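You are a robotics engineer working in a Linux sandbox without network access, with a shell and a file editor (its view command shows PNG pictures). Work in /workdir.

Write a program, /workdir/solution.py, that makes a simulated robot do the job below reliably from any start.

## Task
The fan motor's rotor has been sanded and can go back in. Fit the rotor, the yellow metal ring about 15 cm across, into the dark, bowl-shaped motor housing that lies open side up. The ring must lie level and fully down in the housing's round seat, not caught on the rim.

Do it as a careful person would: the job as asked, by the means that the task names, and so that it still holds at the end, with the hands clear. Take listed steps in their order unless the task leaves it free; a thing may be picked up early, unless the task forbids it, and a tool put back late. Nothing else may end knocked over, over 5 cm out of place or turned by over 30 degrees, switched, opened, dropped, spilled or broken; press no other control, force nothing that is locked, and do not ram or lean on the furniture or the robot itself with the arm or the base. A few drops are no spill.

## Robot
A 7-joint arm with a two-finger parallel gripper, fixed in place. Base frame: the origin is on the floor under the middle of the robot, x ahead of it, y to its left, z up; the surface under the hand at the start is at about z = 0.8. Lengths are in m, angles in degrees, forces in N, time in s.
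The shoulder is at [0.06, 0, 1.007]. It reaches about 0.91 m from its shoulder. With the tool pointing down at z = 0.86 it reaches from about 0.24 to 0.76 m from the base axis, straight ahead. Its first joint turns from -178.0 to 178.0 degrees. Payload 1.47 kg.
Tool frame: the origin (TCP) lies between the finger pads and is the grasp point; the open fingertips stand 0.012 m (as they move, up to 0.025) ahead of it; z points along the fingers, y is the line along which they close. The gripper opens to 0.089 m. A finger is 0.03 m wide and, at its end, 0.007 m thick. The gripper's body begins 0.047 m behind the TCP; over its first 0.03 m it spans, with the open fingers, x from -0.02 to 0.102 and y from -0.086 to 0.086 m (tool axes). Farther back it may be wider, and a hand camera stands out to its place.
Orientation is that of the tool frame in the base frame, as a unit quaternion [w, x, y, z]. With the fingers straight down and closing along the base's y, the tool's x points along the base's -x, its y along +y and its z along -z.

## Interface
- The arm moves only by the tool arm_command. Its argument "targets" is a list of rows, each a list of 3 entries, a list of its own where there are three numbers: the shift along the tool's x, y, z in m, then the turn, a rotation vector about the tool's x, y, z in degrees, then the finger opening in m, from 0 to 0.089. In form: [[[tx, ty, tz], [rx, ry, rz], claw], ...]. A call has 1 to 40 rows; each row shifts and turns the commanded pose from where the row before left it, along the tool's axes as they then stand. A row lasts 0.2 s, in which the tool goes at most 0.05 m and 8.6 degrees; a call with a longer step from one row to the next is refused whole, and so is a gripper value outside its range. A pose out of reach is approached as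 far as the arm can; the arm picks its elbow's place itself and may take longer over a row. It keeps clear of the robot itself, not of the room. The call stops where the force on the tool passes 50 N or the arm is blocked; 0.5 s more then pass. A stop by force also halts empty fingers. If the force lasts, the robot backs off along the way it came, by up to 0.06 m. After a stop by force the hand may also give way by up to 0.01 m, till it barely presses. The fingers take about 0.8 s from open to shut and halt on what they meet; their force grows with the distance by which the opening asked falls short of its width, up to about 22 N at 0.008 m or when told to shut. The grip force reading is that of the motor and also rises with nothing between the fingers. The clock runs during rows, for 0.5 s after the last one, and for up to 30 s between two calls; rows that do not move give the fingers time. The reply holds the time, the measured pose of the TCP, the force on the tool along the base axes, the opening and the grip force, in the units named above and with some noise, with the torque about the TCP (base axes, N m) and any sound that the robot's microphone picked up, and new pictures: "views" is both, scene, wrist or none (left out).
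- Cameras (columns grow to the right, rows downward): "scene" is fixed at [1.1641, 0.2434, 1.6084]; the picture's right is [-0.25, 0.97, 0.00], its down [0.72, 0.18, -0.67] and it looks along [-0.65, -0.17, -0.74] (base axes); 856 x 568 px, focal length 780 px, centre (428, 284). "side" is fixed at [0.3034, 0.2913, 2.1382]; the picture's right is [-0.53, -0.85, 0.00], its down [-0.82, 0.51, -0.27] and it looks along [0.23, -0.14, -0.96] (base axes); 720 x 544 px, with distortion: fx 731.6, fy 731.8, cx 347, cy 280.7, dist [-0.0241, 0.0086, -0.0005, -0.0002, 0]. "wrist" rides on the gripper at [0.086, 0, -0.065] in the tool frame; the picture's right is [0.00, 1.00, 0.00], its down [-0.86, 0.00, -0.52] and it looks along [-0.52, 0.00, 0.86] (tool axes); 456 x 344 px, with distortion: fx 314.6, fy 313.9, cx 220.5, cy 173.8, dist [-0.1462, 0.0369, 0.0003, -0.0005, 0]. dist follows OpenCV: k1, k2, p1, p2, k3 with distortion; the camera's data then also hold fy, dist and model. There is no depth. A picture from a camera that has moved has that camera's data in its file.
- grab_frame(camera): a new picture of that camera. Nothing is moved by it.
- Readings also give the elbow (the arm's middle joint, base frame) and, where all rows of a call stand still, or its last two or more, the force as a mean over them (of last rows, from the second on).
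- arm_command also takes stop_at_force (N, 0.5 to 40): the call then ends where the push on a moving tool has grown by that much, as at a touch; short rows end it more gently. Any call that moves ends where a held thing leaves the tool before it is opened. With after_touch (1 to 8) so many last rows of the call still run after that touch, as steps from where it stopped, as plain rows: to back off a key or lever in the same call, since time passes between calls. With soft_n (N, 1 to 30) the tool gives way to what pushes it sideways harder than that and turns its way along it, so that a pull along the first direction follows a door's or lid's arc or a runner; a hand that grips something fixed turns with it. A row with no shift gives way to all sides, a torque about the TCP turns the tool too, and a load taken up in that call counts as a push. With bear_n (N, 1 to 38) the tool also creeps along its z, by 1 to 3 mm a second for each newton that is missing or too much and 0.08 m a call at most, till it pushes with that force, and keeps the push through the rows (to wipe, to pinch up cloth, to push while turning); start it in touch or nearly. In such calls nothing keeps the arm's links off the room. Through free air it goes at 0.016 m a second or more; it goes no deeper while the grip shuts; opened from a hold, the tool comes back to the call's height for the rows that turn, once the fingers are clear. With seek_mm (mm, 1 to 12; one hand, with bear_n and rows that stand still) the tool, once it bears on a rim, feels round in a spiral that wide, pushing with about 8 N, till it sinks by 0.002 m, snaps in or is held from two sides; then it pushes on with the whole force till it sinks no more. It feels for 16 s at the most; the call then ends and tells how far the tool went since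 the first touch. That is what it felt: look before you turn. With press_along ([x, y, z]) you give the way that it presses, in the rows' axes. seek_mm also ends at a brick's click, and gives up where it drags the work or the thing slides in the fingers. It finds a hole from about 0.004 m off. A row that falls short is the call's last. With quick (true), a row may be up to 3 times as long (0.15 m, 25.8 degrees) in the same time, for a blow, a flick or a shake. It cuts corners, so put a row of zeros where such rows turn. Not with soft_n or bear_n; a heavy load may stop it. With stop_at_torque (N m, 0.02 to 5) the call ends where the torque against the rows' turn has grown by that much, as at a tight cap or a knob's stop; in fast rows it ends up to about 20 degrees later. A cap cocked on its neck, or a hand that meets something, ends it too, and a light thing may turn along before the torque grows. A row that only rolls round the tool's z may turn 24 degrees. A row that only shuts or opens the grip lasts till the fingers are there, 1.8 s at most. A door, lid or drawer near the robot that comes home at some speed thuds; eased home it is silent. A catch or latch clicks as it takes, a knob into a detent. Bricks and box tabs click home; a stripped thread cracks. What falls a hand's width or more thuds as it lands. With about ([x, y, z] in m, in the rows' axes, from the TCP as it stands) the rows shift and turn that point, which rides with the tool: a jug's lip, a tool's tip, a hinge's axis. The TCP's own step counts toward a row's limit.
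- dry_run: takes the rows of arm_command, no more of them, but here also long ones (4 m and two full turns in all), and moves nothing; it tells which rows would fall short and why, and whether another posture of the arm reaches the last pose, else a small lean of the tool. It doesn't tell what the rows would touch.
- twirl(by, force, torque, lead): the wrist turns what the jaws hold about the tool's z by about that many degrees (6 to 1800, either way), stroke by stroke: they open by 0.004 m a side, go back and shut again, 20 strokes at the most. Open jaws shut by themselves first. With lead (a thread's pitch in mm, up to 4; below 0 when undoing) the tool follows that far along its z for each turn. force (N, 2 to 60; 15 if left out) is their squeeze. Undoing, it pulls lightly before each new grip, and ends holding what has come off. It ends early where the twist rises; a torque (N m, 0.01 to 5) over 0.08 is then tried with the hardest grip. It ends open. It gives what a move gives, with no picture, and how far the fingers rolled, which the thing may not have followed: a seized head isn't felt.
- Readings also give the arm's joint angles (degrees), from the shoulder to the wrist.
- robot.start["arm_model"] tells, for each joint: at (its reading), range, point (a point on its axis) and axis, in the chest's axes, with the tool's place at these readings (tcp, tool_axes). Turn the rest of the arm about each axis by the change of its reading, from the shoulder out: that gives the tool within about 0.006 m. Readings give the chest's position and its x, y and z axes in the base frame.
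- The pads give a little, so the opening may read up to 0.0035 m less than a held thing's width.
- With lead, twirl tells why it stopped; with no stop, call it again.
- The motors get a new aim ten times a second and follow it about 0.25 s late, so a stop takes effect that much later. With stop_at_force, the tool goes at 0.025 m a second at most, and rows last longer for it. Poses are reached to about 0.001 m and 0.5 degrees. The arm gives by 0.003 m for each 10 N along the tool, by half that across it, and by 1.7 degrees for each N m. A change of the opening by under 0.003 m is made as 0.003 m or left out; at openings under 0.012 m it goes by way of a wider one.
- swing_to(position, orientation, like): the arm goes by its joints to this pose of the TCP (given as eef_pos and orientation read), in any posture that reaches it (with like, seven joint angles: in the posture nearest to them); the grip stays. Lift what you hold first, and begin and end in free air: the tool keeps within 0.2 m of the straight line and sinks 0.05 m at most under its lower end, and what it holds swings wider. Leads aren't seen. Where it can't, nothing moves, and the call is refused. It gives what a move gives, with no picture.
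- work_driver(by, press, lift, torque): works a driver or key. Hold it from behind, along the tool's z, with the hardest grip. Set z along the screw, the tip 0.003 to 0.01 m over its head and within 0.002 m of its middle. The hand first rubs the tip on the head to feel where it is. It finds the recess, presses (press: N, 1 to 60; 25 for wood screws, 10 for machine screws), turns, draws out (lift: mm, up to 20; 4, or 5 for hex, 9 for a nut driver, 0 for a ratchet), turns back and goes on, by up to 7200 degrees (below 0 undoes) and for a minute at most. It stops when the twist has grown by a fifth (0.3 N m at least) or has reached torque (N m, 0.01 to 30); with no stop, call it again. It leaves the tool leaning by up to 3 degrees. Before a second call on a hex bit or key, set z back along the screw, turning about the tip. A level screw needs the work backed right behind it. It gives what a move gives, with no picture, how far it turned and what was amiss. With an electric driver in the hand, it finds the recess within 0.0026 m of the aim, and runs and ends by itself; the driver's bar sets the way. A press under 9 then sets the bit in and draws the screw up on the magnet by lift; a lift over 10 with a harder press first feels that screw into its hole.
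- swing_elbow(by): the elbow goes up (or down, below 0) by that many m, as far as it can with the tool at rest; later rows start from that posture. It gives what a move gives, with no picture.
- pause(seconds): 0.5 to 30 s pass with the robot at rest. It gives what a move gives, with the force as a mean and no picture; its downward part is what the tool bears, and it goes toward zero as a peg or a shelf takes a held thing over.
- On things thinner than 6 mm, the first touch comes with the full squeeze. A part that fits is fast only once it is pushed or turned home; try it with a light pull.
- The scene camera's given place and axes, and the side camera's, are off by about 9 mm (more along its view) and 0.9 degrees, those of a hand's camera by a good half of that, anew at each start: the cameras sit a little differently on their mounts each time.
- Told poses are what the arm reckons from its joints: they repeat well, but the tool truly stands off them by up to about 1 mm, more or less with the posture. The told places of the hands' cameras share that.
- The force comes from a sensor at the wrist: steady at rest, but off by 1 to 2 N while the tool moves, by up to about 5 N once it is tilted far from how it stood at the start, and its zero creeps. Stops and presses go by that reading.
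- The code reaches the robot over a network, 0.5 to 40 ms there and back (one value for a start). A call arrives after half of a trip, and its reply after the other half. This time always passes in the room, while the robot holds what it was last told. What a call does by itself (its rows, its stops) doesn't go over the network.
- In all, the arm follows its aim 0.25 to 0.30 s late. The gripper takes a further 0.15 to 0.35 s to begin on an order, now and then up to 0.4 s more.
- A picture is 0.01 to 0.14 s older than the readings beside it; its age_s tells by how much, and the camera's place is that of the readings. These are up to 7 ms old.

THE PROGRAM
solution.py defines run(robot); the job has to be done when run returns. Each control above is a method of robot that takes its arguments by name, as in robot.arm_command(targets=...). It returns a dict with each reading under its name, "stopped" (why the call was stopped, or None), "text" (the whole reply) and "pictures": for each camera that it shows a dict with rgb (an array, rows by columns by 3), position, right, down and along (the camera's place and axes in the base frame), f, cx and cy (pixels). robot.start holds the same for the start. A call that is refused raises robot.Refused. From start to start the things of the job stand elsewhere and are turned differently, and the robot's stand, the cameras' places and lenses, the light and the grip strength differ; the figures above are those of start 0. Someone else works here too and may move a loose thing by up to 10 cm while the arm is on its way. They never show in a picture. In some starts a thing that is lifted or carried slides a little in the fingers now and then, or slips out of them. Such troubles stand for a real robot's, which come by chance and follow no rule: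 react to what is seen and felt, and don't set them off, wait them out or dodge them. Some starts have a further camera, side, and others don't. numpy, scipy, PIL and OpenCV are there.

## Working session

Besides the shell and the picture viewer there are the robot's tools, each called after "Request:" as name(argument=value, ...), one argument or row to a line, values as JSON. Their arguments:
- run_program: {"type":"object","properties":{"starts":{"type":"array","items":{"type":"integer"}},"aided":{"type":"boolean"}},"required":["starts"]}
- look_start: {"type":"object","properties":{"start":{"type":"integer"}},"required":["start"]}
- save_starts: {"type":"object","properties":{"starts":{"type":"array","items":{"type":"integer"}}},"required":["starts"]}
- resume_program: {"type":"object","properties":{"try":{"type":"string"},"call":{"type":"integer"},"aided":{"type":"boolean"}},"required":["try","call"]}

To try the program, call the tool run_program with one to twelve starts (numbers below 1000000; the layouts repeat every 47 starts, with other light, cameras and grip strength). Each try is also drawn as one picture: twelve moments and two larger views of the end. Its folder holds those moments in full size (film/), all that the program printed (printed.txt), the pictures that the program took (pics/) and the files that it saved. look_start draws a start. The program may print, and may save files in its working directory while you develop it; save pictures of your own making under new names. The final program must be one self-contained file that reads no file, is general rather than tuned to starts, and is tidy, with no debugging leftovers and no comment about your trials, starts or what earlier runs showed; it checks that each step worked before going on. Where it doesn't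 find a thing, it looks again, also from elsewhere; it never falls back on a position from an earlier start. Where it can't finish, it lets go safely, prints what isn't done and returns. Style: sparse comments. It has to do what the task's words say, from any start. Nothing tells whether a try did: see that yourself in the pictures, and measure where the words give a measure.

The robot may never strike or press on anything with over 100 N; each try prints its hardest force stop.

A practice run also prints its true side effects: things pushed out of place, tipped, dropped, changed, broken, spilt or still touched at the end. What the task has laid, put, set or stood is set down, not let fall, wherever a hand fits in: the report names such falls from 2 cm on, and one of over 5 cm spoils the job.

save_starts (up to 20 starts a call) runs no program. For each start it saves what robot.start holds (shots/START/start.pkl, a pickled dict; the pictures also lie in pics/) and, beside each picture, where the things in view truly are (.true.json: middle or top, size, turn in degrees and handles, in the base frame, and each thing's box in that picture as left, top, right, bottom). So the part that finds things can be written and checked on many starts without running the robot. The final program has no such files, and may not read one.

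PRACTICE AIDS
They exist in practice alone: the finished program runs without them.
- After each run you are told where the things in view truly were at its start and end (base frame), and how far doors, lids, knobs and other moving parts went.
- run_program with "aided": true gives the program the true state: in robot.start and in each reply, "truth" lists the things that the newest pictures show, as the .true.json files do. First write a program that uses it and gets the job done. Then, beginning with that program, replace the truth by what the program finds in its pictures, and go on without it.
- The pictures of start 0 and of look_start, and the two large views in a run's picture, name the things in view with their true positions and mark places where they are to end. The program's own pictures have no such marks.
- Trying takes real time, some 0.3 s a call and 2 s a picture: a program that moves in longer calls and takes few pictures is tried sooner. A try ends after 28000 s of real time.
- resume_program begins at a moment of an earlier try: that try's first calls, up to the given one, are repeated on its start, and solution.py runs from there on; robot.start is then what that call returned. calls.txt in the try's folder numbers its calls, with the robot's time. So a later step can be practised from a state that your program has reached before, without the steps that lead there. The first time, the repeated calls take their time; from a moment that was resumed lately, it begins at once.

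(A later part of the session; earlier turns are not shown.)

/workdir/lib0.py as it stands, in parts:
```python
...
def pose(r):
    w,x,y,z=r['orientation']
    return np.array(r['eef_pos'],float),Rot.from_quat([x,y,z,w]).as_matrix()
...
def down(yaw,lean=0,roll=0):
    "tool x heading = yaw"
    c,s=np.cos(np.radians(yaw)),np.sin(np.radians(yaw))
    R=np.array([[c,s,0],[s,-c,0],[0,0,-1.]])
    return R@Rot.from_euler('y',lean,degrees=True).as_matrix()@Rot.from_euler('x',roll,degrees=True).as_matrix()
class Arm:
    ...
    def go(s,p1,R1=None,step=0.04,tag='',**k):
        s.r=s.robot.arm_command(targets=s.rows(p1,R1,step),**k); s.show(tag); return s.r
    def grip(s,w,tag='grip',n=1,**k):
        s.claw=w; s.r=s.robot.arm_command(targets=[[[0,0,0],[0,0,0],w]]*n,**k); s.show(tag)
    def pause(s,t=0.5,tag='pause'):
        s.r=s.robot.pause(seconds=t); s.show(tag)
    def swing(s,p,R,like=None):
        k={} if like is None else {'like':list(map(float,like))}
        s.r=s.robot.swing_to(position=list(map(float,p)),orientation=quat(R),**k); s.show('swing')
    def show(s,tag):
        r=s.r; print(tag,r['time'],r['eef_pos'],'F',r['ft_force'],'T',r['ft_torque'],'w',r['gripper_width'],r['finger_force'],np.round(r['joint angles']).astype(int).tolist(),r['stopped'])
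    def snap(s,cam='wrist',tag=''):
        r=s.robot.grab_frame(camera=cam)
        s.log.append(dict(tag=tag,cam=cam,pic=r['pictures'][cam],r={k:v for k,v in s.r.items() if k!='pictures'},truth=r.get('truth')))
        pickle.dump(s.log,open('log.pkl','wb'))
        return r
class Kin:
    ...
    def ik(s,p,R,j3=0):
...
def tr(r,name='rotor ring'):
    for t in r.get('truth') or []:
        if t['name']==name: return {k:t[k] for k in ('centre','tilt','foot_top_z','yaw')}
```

View /tmp/a.png

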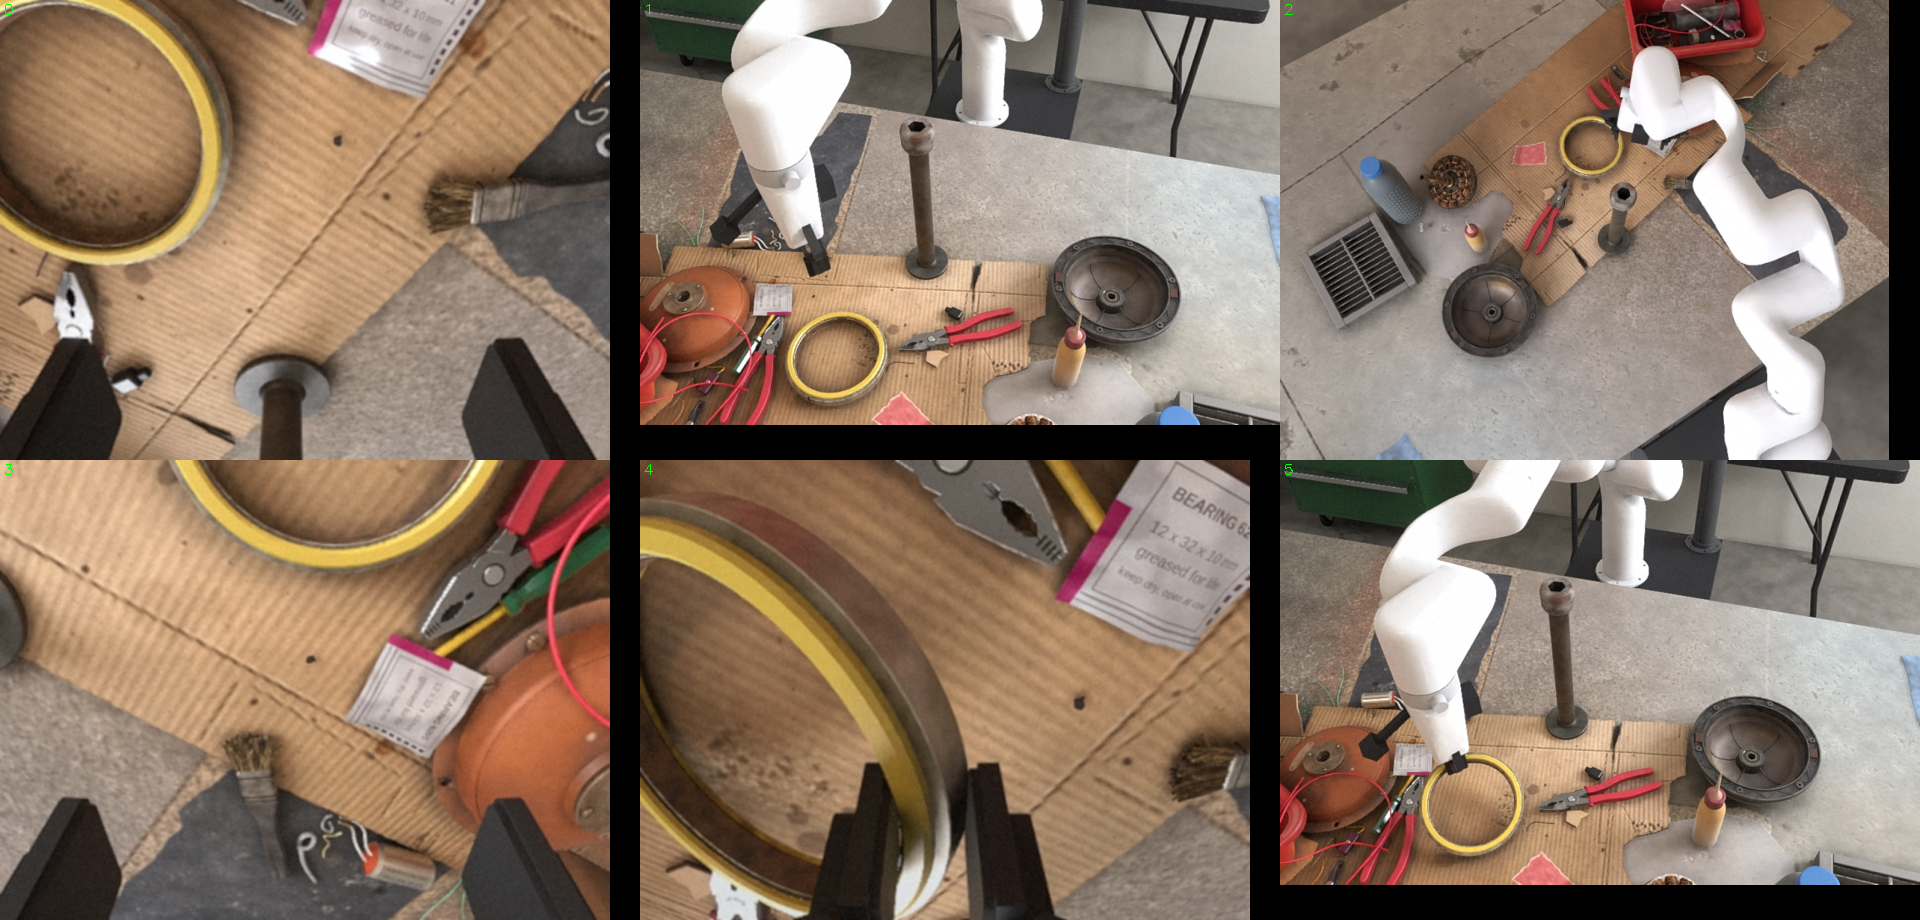

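```bash
cd /workdir; cat lib0.py > solution.py; cat >> solution.py <<'E'
def run(robot):
    import sys
    sys.stdout=open('out.txt','w',buffering=1)
    a=Arm(robot); K=Kin(robot.start)
    sh=a.show; a.show=lambda t: sh(t) if t in('pause',) or a.r['stopped'] else None
    def sw(p,R):
        q=K.ik(np.array(p),R); a.swing(p,R,q)
    p,R=pose(a.r); a.go([p[0]*0.9,p[1]*0.9,1.2])
    sw([0.38,-0.15,1.2],down(-45))
    a.go([0.5,-0.15,0.96],down(-45))
    a.go([0.70,-0.11,0.96],down(-45))
    C=np.array([0.787,-0.049,0]); e=np.array([-.7071,-.7071,0])
    a.grip(0.035)
    for roll in (0,0,12,24):
        g=C+0.068*e
        R=down(-45,0,roll); print('roll',roll,R[:,2])
        tip=lambda z,R: g+[0,0,z]-0.025*R[:,2]
        a.go(tip(0.85,R),R); a.go(tip(0.82,R),R)
        a.go(tip(0.80,R),R,step=0.001,stop_at_force=3)
        a.grip(0.022)
        a.go(tip(0.80,R),R,step=0.001,stop_at_force=3)
        p,_=pose(a.r); a.go(p+[0,0,0.0005],R)
        a.grip(0); a.pause(); p0,_=pose(a.r)
        for dz in (0.015,0.035,0.09):
            a.go(p0+[0,0,dz],R,step=0.004); a.pause(); print(tr(a.snap()))
        for r2 in (20,35):
            R2=down(-45,0,r2); a.go(p0+[0,0,0.09],R2); a.pause(3); print(r2,tr(a.snap()))
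        a.go(p0+[0,0,0.09],R)
        a.go(p0,R,step=0.005,stop_at_force=12); a.grip(0.035); r=a.snap(); print(tr(r))
        C[:2]=tr(r)['centre'][:2]
        a.go(p0+[0,0,0.06],R)
E
```

```text
(no output)
```

Request:
run_program(
  starts=[0,9],
  aided=true,
)

```text
start 0: the program ran to its end; ended at 173 s after 117 calls; force stops 0; side effects: none; picture: runs/005_start0/film.png
truly, at the start (base frame, m): rotor ring middle [0.787, -0.049, 0.815], turned 90.0 degrees; rotor seat of the housing top [0.576, 0.338, 0.828], turned 90.0 degrees; steel pipe stand middle [0.576, 0.025, 0.953], turned 90.0 degrees; dark motor housing middle [0.576, 0.338, 0.827], turned 90.0 degrees; old ball bearing middle [0.576, 0.338, 0.816], turned 90.0 degrees; red nozzle cap middle [0.726, 0.285, 0.939], turned 90.0 degrees; tan oil bottle middle [0.726, 0.285, 0.859], turned 90.0 degrees
truly, at the end (base frame, m): rotor ring middle [0.792, -0.05, 0.815], turned 91.0 degrees; rotor seat of the housing top [0.576, 0.338, 0.828], turned 90.0 degrees; dark grease crumb middle [0.691, -0.134, 0.805], turned 120.0 degrees; torn foil wrapper middle [0.716, -0.191, 0.813], its own corners [[0.757, -0.204, 0.82], [0.733, -0.153, 0.806], [0.676, -0.18, 0.804], [0.7, -0.231, 0.816]], 100% lying open; green flat screwdriver middle [0.777, -0.181, 0.81], turned -93.0 degrees; slotted blade screw middle [0.755, -0.208, 0.817], turned 90.0 degrees; slotted blade screw middle [0.789, -0.206, 0.817], turned 90.0 degrees; jaw of the old red pliers middle [0.845, -0.139, 0.81], turned to 0.0 degrees (shut 0.0, open 32.0); old red pliers middle [0.838, -0.161, 0.81], turned -177.0 degrees; brown wire offcut middle [0.774, 0.046, 0.804], turned 90.0 degrees;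 small hub screw middle [0.756, -0.287, 0.863], turned 90.0 degrees; flattened carton middle [0.845, -0.235, 0.802], turned 101.0 degrees; small hub screw middle [0.798, -0.282, 0.863], turned 90.0 degrees; old dusting brush middle [0.58, -0.205, 0.806], turned 52.0 degrees; maroon thermal fuse middle [0.864, -0.225, 0.808], turned 82.0 degrees; round hub plate middle [0.778, -0.297, 0.863], turned 90.0 degrees
truly, parts that move: jaw of the old red pliers turns from 0 (shut) to 32 (open) degrees: 0 at the start, 0 to 0 on the way, 0 at the end

start 9: the program ran to its end; ended at 175 s after 117 calls; force stops 0; side effects: none; picture: runs/005_start9/film.png
truly, at the start (base frame, m): rotor ring middle [0.787, -0.049, 0.815], turned 90.0 degrees; rotor seat of the housing top [0.576, 0.338, 0.828], turned 90.0 degrees; steel pipe stand middle [0.576, 0.025, 0.953], turned 90.0 degrees; dark motor housing middle [0.576, 0.338, 0.827], turned 90.0 degrees; old ball bearing middle [0.576, 0.338, 0.816], turned 90.0 degrees; red nozzle cap middle [0.726, 0.285, 0.939], turned 90.0 degrees
truly, at the end (base frame, m): rotor ring middle [0.77, -0.072, 0.815], turned 91.0 degrees; rotor seat of the housing top [0.576, 0.338, 0.828], turned 90.0 degrees; dark grease crumb middle [0.691, -0.134, 0.805], turned 120.0 degrees; torn foil wrapper middle [0.716, -0.191, 0.813], its own corners [[0.757, -0.204, 0.82], [0.733, -0.153, 0.806], [0.676, -0.18, 0.804], [0.7, -0.231, 0.816]], 100% lying open; slotted blade screw middle [0.755, -0.208, 0.817], turned 90.0 degrees; green flat screwdriver middle [0.777, -0.181, 0.81], turned -93.0 degrees; slotted blade screw middle [0.789, -0.206, 0.817], turned 90.0 degrees; jaw of the old red pliers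 middle [0.844, -0.14, 0.81], turned to 0.0 degrees (shut 0.0, open 32.0); old red pliers middle [0.838, -0.162, 0.81], turned -175.0 degrees; small hub screw middle [0.756, -0.287, 0.863], turned 90.0 degrees; old dusting brush middle [0.58, -0.205, 0.806], turned 52.0 degrees; small hub screw middle [0.798, -0.282, 0.863], turned 90.0 degrees; round hub plate middle [0.778, -0.297, 0.863], turned 90.0 degrees; large cover bearing middle [0.778, -0.297, 0.855], turned 90.0 degrees; tangled white offcut middle [0.605, -0.246, 0.801], turned 90.0 degrees; flattened carton middle [0.845, -0.235, 0.802], turned 101.0 degrees
truly, parts that move: jaw of the old red pliers turns from 0 (shut) to 32 (open) degrees: 0 at the start, 0 to 0 on the way, 0 at the end
```

```bash
cd /workdir/runs; for s in 0 9; do grep -v "force on the tool changed" 005_start$s/out.txt | sed -E "s/\[-?[0-9]+(, -?[0-9]+){6}\] (None)?//; s/'foot_top.*//; s/pause [0-9.]+ //; s/'centre'://" | awk '/^\[/{printf "\n%s",$0;next}{printf " %s",$0}' | cut -c1-210; echo; done
```

```text
 roll 0 [ 0.  0. -1.]
[0.7394, -0.097, 0.8289] F [-1.4, -0.3, 0.9] T [0.12, 0.14, 0.09] w 0.0148 22.0 
[0.7391, -0.0973, 0.8436] F [0.1, -0.2, -6.0] T [-0.24, 0.29, 0.0] w 0.0148 21.9  { [0.787, -0.05, 0.828], 'tilt': 2, 
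[0.7396, -0.0966, 0.8639] F [-0.1, -0.1, -5.7] T [-0.27, 0.27, 0.0] w 0.0148 21.8  { [0.787, -0.049, 0.848], 'tilt': 2, 
[0.7398, -0.0973, 0.9192] F [0.4, -0.1, -5.9] T [-0.27, 0.33, 0.0] w 0.0148 21.8  { [0.788, -0.05, 0.904], 'tilt': 2, 
[0.7395, -0.0973, 0.9189] F [0.1, 0.1, -5.9] T [-0.29, 0.32, 0.02] w 0.0152 22.2  20 { [0.788, -0.049, 0.927], 'tilt': 18, 
[0.7397, -0.0967, 0.919] F [0.1, 0.1, -5.7] T [-0.27, 0.33, 0.04] w 0.0152 22.5  35 { [0.786, -0.051, 0.944], 'tilt': 32,  { [0.788, -0.049, 0.815], 'tilt': 0,  roll 0 [ 0.  0. -1.]
[0.7406, -0.0972, 0.8288] F [-0.1, 0.0, 2.5] T [-0.06, 0.08, 0.07] w 0.0148 21.7 
[0.7397, -0.0966, 0.8422] F [0.4, 0.0, -6.1] T [-0.27, 0.33, 0.0] w 0.0148 22.0  { [0.787, -0.049, 0.827], 'tilt': 2, 
[0.7403, -0.0981, 0.8637] F [0.2, 0.1, -6.0] T [-0.3, 0.32, 0.0] w 0.0148 21.7  { [0.788, -0.051, 0.849], 'tilt': 1, 
[0.7417, -0.0963, 0.9182] F [0.3, 0.0, -5.7] T [-0.27, 0.33, 0.0] w 0.0148 22.2  { [0.79, -0.049, 0.903], 'tilt': 1, 
[0.7405, -0.0979, 0.919] F [0.1, 0.2, -5.9] T [-0.31, 0.32, 0.02] w 0.0152 21.9  20 { [0.79, -0.05, 0.926], 'tilt': 17, 
[0.7406, -0.0978, 0.9187] F [0.3, 0.1, -5.5] T [-0.28, 0.36, 0.05] w 0.0152 21.5  35 { [0.786, -0.052, 0.944], 'tilt': 32,  { [0.789, -0.049, 0.815], 'tilt': 0,  roll 12 [ 0.14701577  0.14701577 -0.9781476 ]
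[0.738, -0.1001, 0.8321] F [1.8, 1.9, 1.4] T [-0.02, 0.1, 0.01] w 0.0172 22.4 
[0.737, -0.102, 0.847] F [-0.1, -0.5, -3.6] T [-0.14, 0.17, -0.01] w 0.0179 22.0  { [0.787, -0.052, 0.823], 'tilt': 6, 
[0.7373, -0.0999, 0.8662] F [0.3, 0.2, -5.6] T [-0.31, 0.36, 0.01] w 0.0192 22.1  { [0.787, -0.051, 0.834], 'tilt': 12, 
[0.7384, -0.099, 0.9224] F [0.1, 0.4, -5.6] T [-0.35, 0.32, 0.0] w 0.0192 22.3  { [0.788, -0.05, 0.89], 'tilt': 12, 
[0.7381, -0.1005, 0.9224] F [0.2, 0.1, -5.7] T [-0.31, 0.36, 0.02] w 0.0192 22.4  20 { [0.79, -0.049, 0.898], 'tilt': 5, 
[0.7376, -0.0998, 0.9245] F [-0.6, -1.0, 1.3] T [0.04, -0.09, -0.04] w 0.02 22.1  35 { [0.785, -0.054, 0.859], 'tilt': 40,   128.4 [0.7384, -0.0994, 0.9209] F [0.2, 0.1, 0.3] T [-0.02, 0.05, 0.01] w 0.0 15.9 st
[0.7328, -0.1068, 0.8362] F [1.4, 2.3, 2.3] T [-0.24, 0.1, 0.05] w 0.0179 22.2 
[0.7317, -0.108, 0.8496] F [0.4, 0.2, -5.1] T [-0.3, 0.33, 0.01] w 0.0189 21.9  { [0.785, -0.055, 0.822], 'tilt': 5,   150.1 [0.7329, -0.1071, 0.872] F [0.0, 0.4, 0.4] T [-0.06, 0.04, 0.01] w 0.0 17.3 stopped i
[0.7329, -0.1072, 0.872] F [0.2, 0.4, 0.5] T [-0.07, 0.07, 0.01] w 0.0 17.1  { [0.792, -0.05, 0.815], 'tilt': 0, 
[0.7333, -0.1068, 0.9259] F [0.0, 0.3, 0.6] T [-0.06, 0.05, 0.0] w 0.0 17.9  { [0.792, -0.05, 0.815], 'tilt': 0, 
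[0.7324, -0.1073, 0.9262] F [0.1, 0.2, 0.4] T [-0.02, 0.05, 0.01] w 0.0 16.8  20 { [0.792, -0.05, 0.815], 'tilt': 0, 
[0.7329, -0.1067, 0.9267] F [-0.1, 0.4, 0.6] T [-0.06, 0.05, 0.01] w 0.0 17.2  35 { [0.792, -0.05, 0.815], 'tilt': 0,  { [0.792, -0.05, 0.815], 'tilt': 0, 

 roll 0 [ 0.  0. -1.]
[0.739, -0.0971, 0.8287] F [0.9, 1.8, 0.4] T [0.02, -0.19, 0.04] w 0.0148 20.7 
[0.7396, -0.0973, 0.8448] F [-0.4, -0.1, -5.9] T [-0.28, 0.22, 0.0] w 0.0148 20.9  { [0.787, -0.05, 0.83], 'tilt': 1, 
[0.7381, -0.0975, 0.8641] F [-0.2, -0.4, -6.1] T [-0.23, 0.26, -0.02] w 0.0148 21.0  { [0.786, -0.05, 0.849], 'tilt': 1, 
[0.7392, -0.0963, 0.9182] F [0.1, -0.2, -5.9] T [-0.25, 0.3, 0.01] w 0.0148 21.0  { [0.787, -0.049, 0.903], 'tilt': 1, 
[0.7396, -0.0976, 0.919] F [-0.2, 0.3, -5.8] T [-0.35, 0.26, -0.02] w 0.0152 20.8  20 { [0.788, -0.048, 0.925], 'tilt': 17, 
[0.739, -0.0968, 0.9183] F [-0.1, 0.0, -5.5] T [-0.32, 0.31, -0.02] w 0.0156 20.4  35 { [0.786, -0.05, 0.942], 'tilt': 31,  { [0.79, -0.05, 0.815], 'tilt': 0,  roll 0 [ 0.  0. -1.]
[0.7428, -0.099, 0.8287] F [1.0, 0.8, 2.8] T [-0.02, -0.04, 0.13] w 0.0148 18.9 
[0.7416, -0.0999, 0.8413] F [0.1, -0.3, -6.0] T [-0.27, 0.29, 0.0] w 0.0152 20.2  { [0.789, -0.052, 0.823], 'tilt': 4, 
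[0.7429, -0.0985, 0.8635] F [0.1, -0.5, -5.9] T [-0.22, 0.3, 0.0] w 0.0152 20.4  { [0.79, -0.051, 0.846], 'tilt': 4, 
[0.7429, -0.0983, 0.9187] F [-0.1, -0.3, -5.9] T [-0.25, 0.28, 0.0] w 0.0156 19.8  { [0.79, -0.05, 0.9], 'tilt': 4, 
[0.7428, -0.0987, 0.9192] F [0.3, -0.1, -5.6] T [-0.31, 0.35, 0.0] w 0.0156 20.8  20 { [0.792, -0.049, 0.923], 'tilt': 15, 
[0.7435, -0.0998, 0.9206] F [0.8, -0.1, -0.1] T [0.09, -0.23, -0.1] w 0.0248 20.8  35 { [0.788, -0.052, 0.859], 'tilt': 40,   90.9 [0.7426, -0.098, 0.9176] F [0.2, -0.2, 0.4] T [0.02, 0.04, 0.0] w 0.0 17.1 stop
[0.7362, -0.1025, 0.8321] F [1.8, 2.0, 1.4] T [-0.11, 0.02, -0.02] w 0.0172 21.0 
[0.7358, -0.1039, 0.8467] F [0.0, -0.4, -4.6] T [-0.12, 0.16, -0.01] w 0.018 20.9  { [0.786, -0.054, 0.823], 'tilt': 6, 
[0.736, -0.1029, 0.8665] F [0.1, 0.0, -5.9] T [-0.29, 0.3, 0.0] w 0.0192 20.5  { [0.786, -0.054, 0.834], 'tilt': 12, 
[0.7354, -0.1029, 0.924] F [-0.7, -0.2, -3.2] T [-0.08, 0.08, 0.02] w 0.0228 20.7  { [0.775, -0.064, 0.858], 'tilt': 39, 
[0.7366, -0.1019, 0.9219] F [-0.1, 0.6, -3.7] T [0.0, -0.03, 0.01] w 0.0228 20.2  20 { [0.779, -0.059, 0.857], 'tilt': 38, 
[0.7364, -0.1038, 0.9229] F [-0.6, -0.5, -0.6] T [-0.01, -0.03, -0.02] w 0.02 20.4  35 { [0.783, -0.056, 0.858], 'tilt': 39,   130.1 [0.7362, -0.1002, 0.921] F [0.2, 0.1, -0.1] T [-0.03, 0.01, 0.0] w 0.0 17.1 s
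[0.7135, -0.1274, 0.8355] F [1.7, 2.2, 1.2] T [-0.18, 0.07, -0.01] w 0.0184 20.8 
[0.7125, -0.1283, 0.8482] F [-0.1, -0.1, -5.4] T [-0.27, 0.26, -0.01] w 0.0188 20.4  { [0.766, -0.075, 0.821], 'tilt': 5,   152.3 [0.7128, -0.1285, 0.8727] F [-0.3, -0.1, 0.2] T [0.01, -0.05, 0.0] w 0.0 15.9 st
[0.7128, -0.1283, 0.8727] F [0.0, 0.1, 0.3] T [-0.05, -0.01, -0.01] w 0.0 15.8  { [0.77, -0.072, 0.815], 'tilt': 0, 
[0.7131, -0.1273, 0.9251] F [-0.2, -0.2, -0.1] T [0.01, -0.02, -0.01] w 0.0 16.0  { [0.77, -0.072, 0.815], 'tilt': 0, 
[0.713, -0.1279, 0.926] F [-0.1, -0.3, 0.1] T [0.02, 0.0, 0.01] w 0.0 16.3  20 { [0.77, -0.072, 0.815], 'tilt': 0, 
[0.7145, -0.1272, 0.9253] F [0.1, 0.3, 0.4] T [-0.07, 0.05, -0.02] w 0.0 15.9  35 { [0.77, -0.072, 0.815], 'tilt': 0,  { [0.77, -0.072, 0.815], 'tilt': 0, 
```

```bash
cd /workdir; cat >> lib0.py <<'E'
def smooth(a,p1,R1=None,v=0.08,w=20,tag='',**k):
    p,R=pose(a.r); p1=np.array(p1,float)
    if R1 is None: R1=R
    rv=Rot.from_matrix(R.T@R1).as_rotvec()
    n=int(np.clip(np.ceil(7.5*max(np.linalg.norm(p1-p)/v,np.degrees(np.linalg.norm(rv))/w)),6,40))
    u=np.linspace(0,1,n+1); u=u*u*(3-2*u)
    rows=[[list((R@Rot.from_rotvec(rv*u[i]).as_matrix()).T@(p1-p)*(u[i+1]-u[i])),list(np.degrees(rv)*(u[i+1]-u[i])),a.claw] for i in range(n)]
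    a.r=a.robot.arm_command(targets=rows,**k); a.show(tag)
E
cat lib0.py > solution.py; cat >> solution.py <<'E'
def run(robot):
    import sys
    sys.stdout=open('out.txt','w',buffering=1)
    a=Arm(robot); K=Kin(robot.start)
    def sh(t):
        if t and t not in('swing','grip','pause'):
            x=tr(a.r) or {}; print('%s w%.1f f%.1f t%s%s |'%(t,a.r['gripper_width']*1e3,a.r['finger_force'],x.get('tilt'),' STOP' if a.r['stopped'] else ''),end=' ',flush=True)
    a.show=sh
    def sw(p,R):
        q=K.ik(np.array(p),R); a.swing(p,R,q)
    p,R=pose(a.r); a.go([p[0]*0.9,p[1]*0.9,1.2])
    sw([0.38,-0.15,1.2],down(-45))
    a.go([0.5,-0.15,0.96],down(-45))
    a.go([0.70,-0.11,0.96],down(-45))
    C=np.array(tr(a.snap())['centre'])*[1,1,0]; print(C); e=np.array([-.7071,-.7071,0])
    a.grip(0.03)
    g=C+0.068*e; R=down(-45)
    a.go(g+[0,0,0.875],R); a.go(g+[0,0,0.84],R,step=0.01)
    a.go(g+[0,0,0.82],R,step=0.001,stop_at_force=3)
    a.grip(0,tag='shut'); p0,_=pose(a.r)
    smooth(a,p0+[0,0,0.03],R,v=0.02,tag='lift'); a.snap()
    smooth(a,[0.45,-0.15,0.86],R,tag='carry')
    smooth(a,[0.38,0.0,0.86],down(0),tag='carry')
    a.pause(10,tag='wait')
    smooth(a,[0.35,0.15,0.86],down(30),tag='carry')
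    smooth(a,[0.38,0.0,0.86],down(0),tag='carry'); a.snap()
    smooth(a,[0.38,0.0,0.90],down(0,0,-12),tag='-12')
    smooth(a,[0.38,0.0,0.96],down(0,0,-40),tag='-40')
    smooth(a,[0.35,0.15,0.96],down(0,0,-40),tag='carry',v=0.2)
    smooth(a,[0.38,0.0,0.96],down(0,0,-40),tag='carry',v=0.2)
    smooth(a,[0.38,0.0,0.87],down(0),tag='0'); a.snap()
    for st in (0.005,0.01,0.02,0.03):
        a.go([0.38,0,0.90],down(0),step=st+0.0015); a.go([0.38,0,0.87],down(0),step=st+0.0015,tag='jolt%g'%st)
    print()
E
```

```text
(no output)
```

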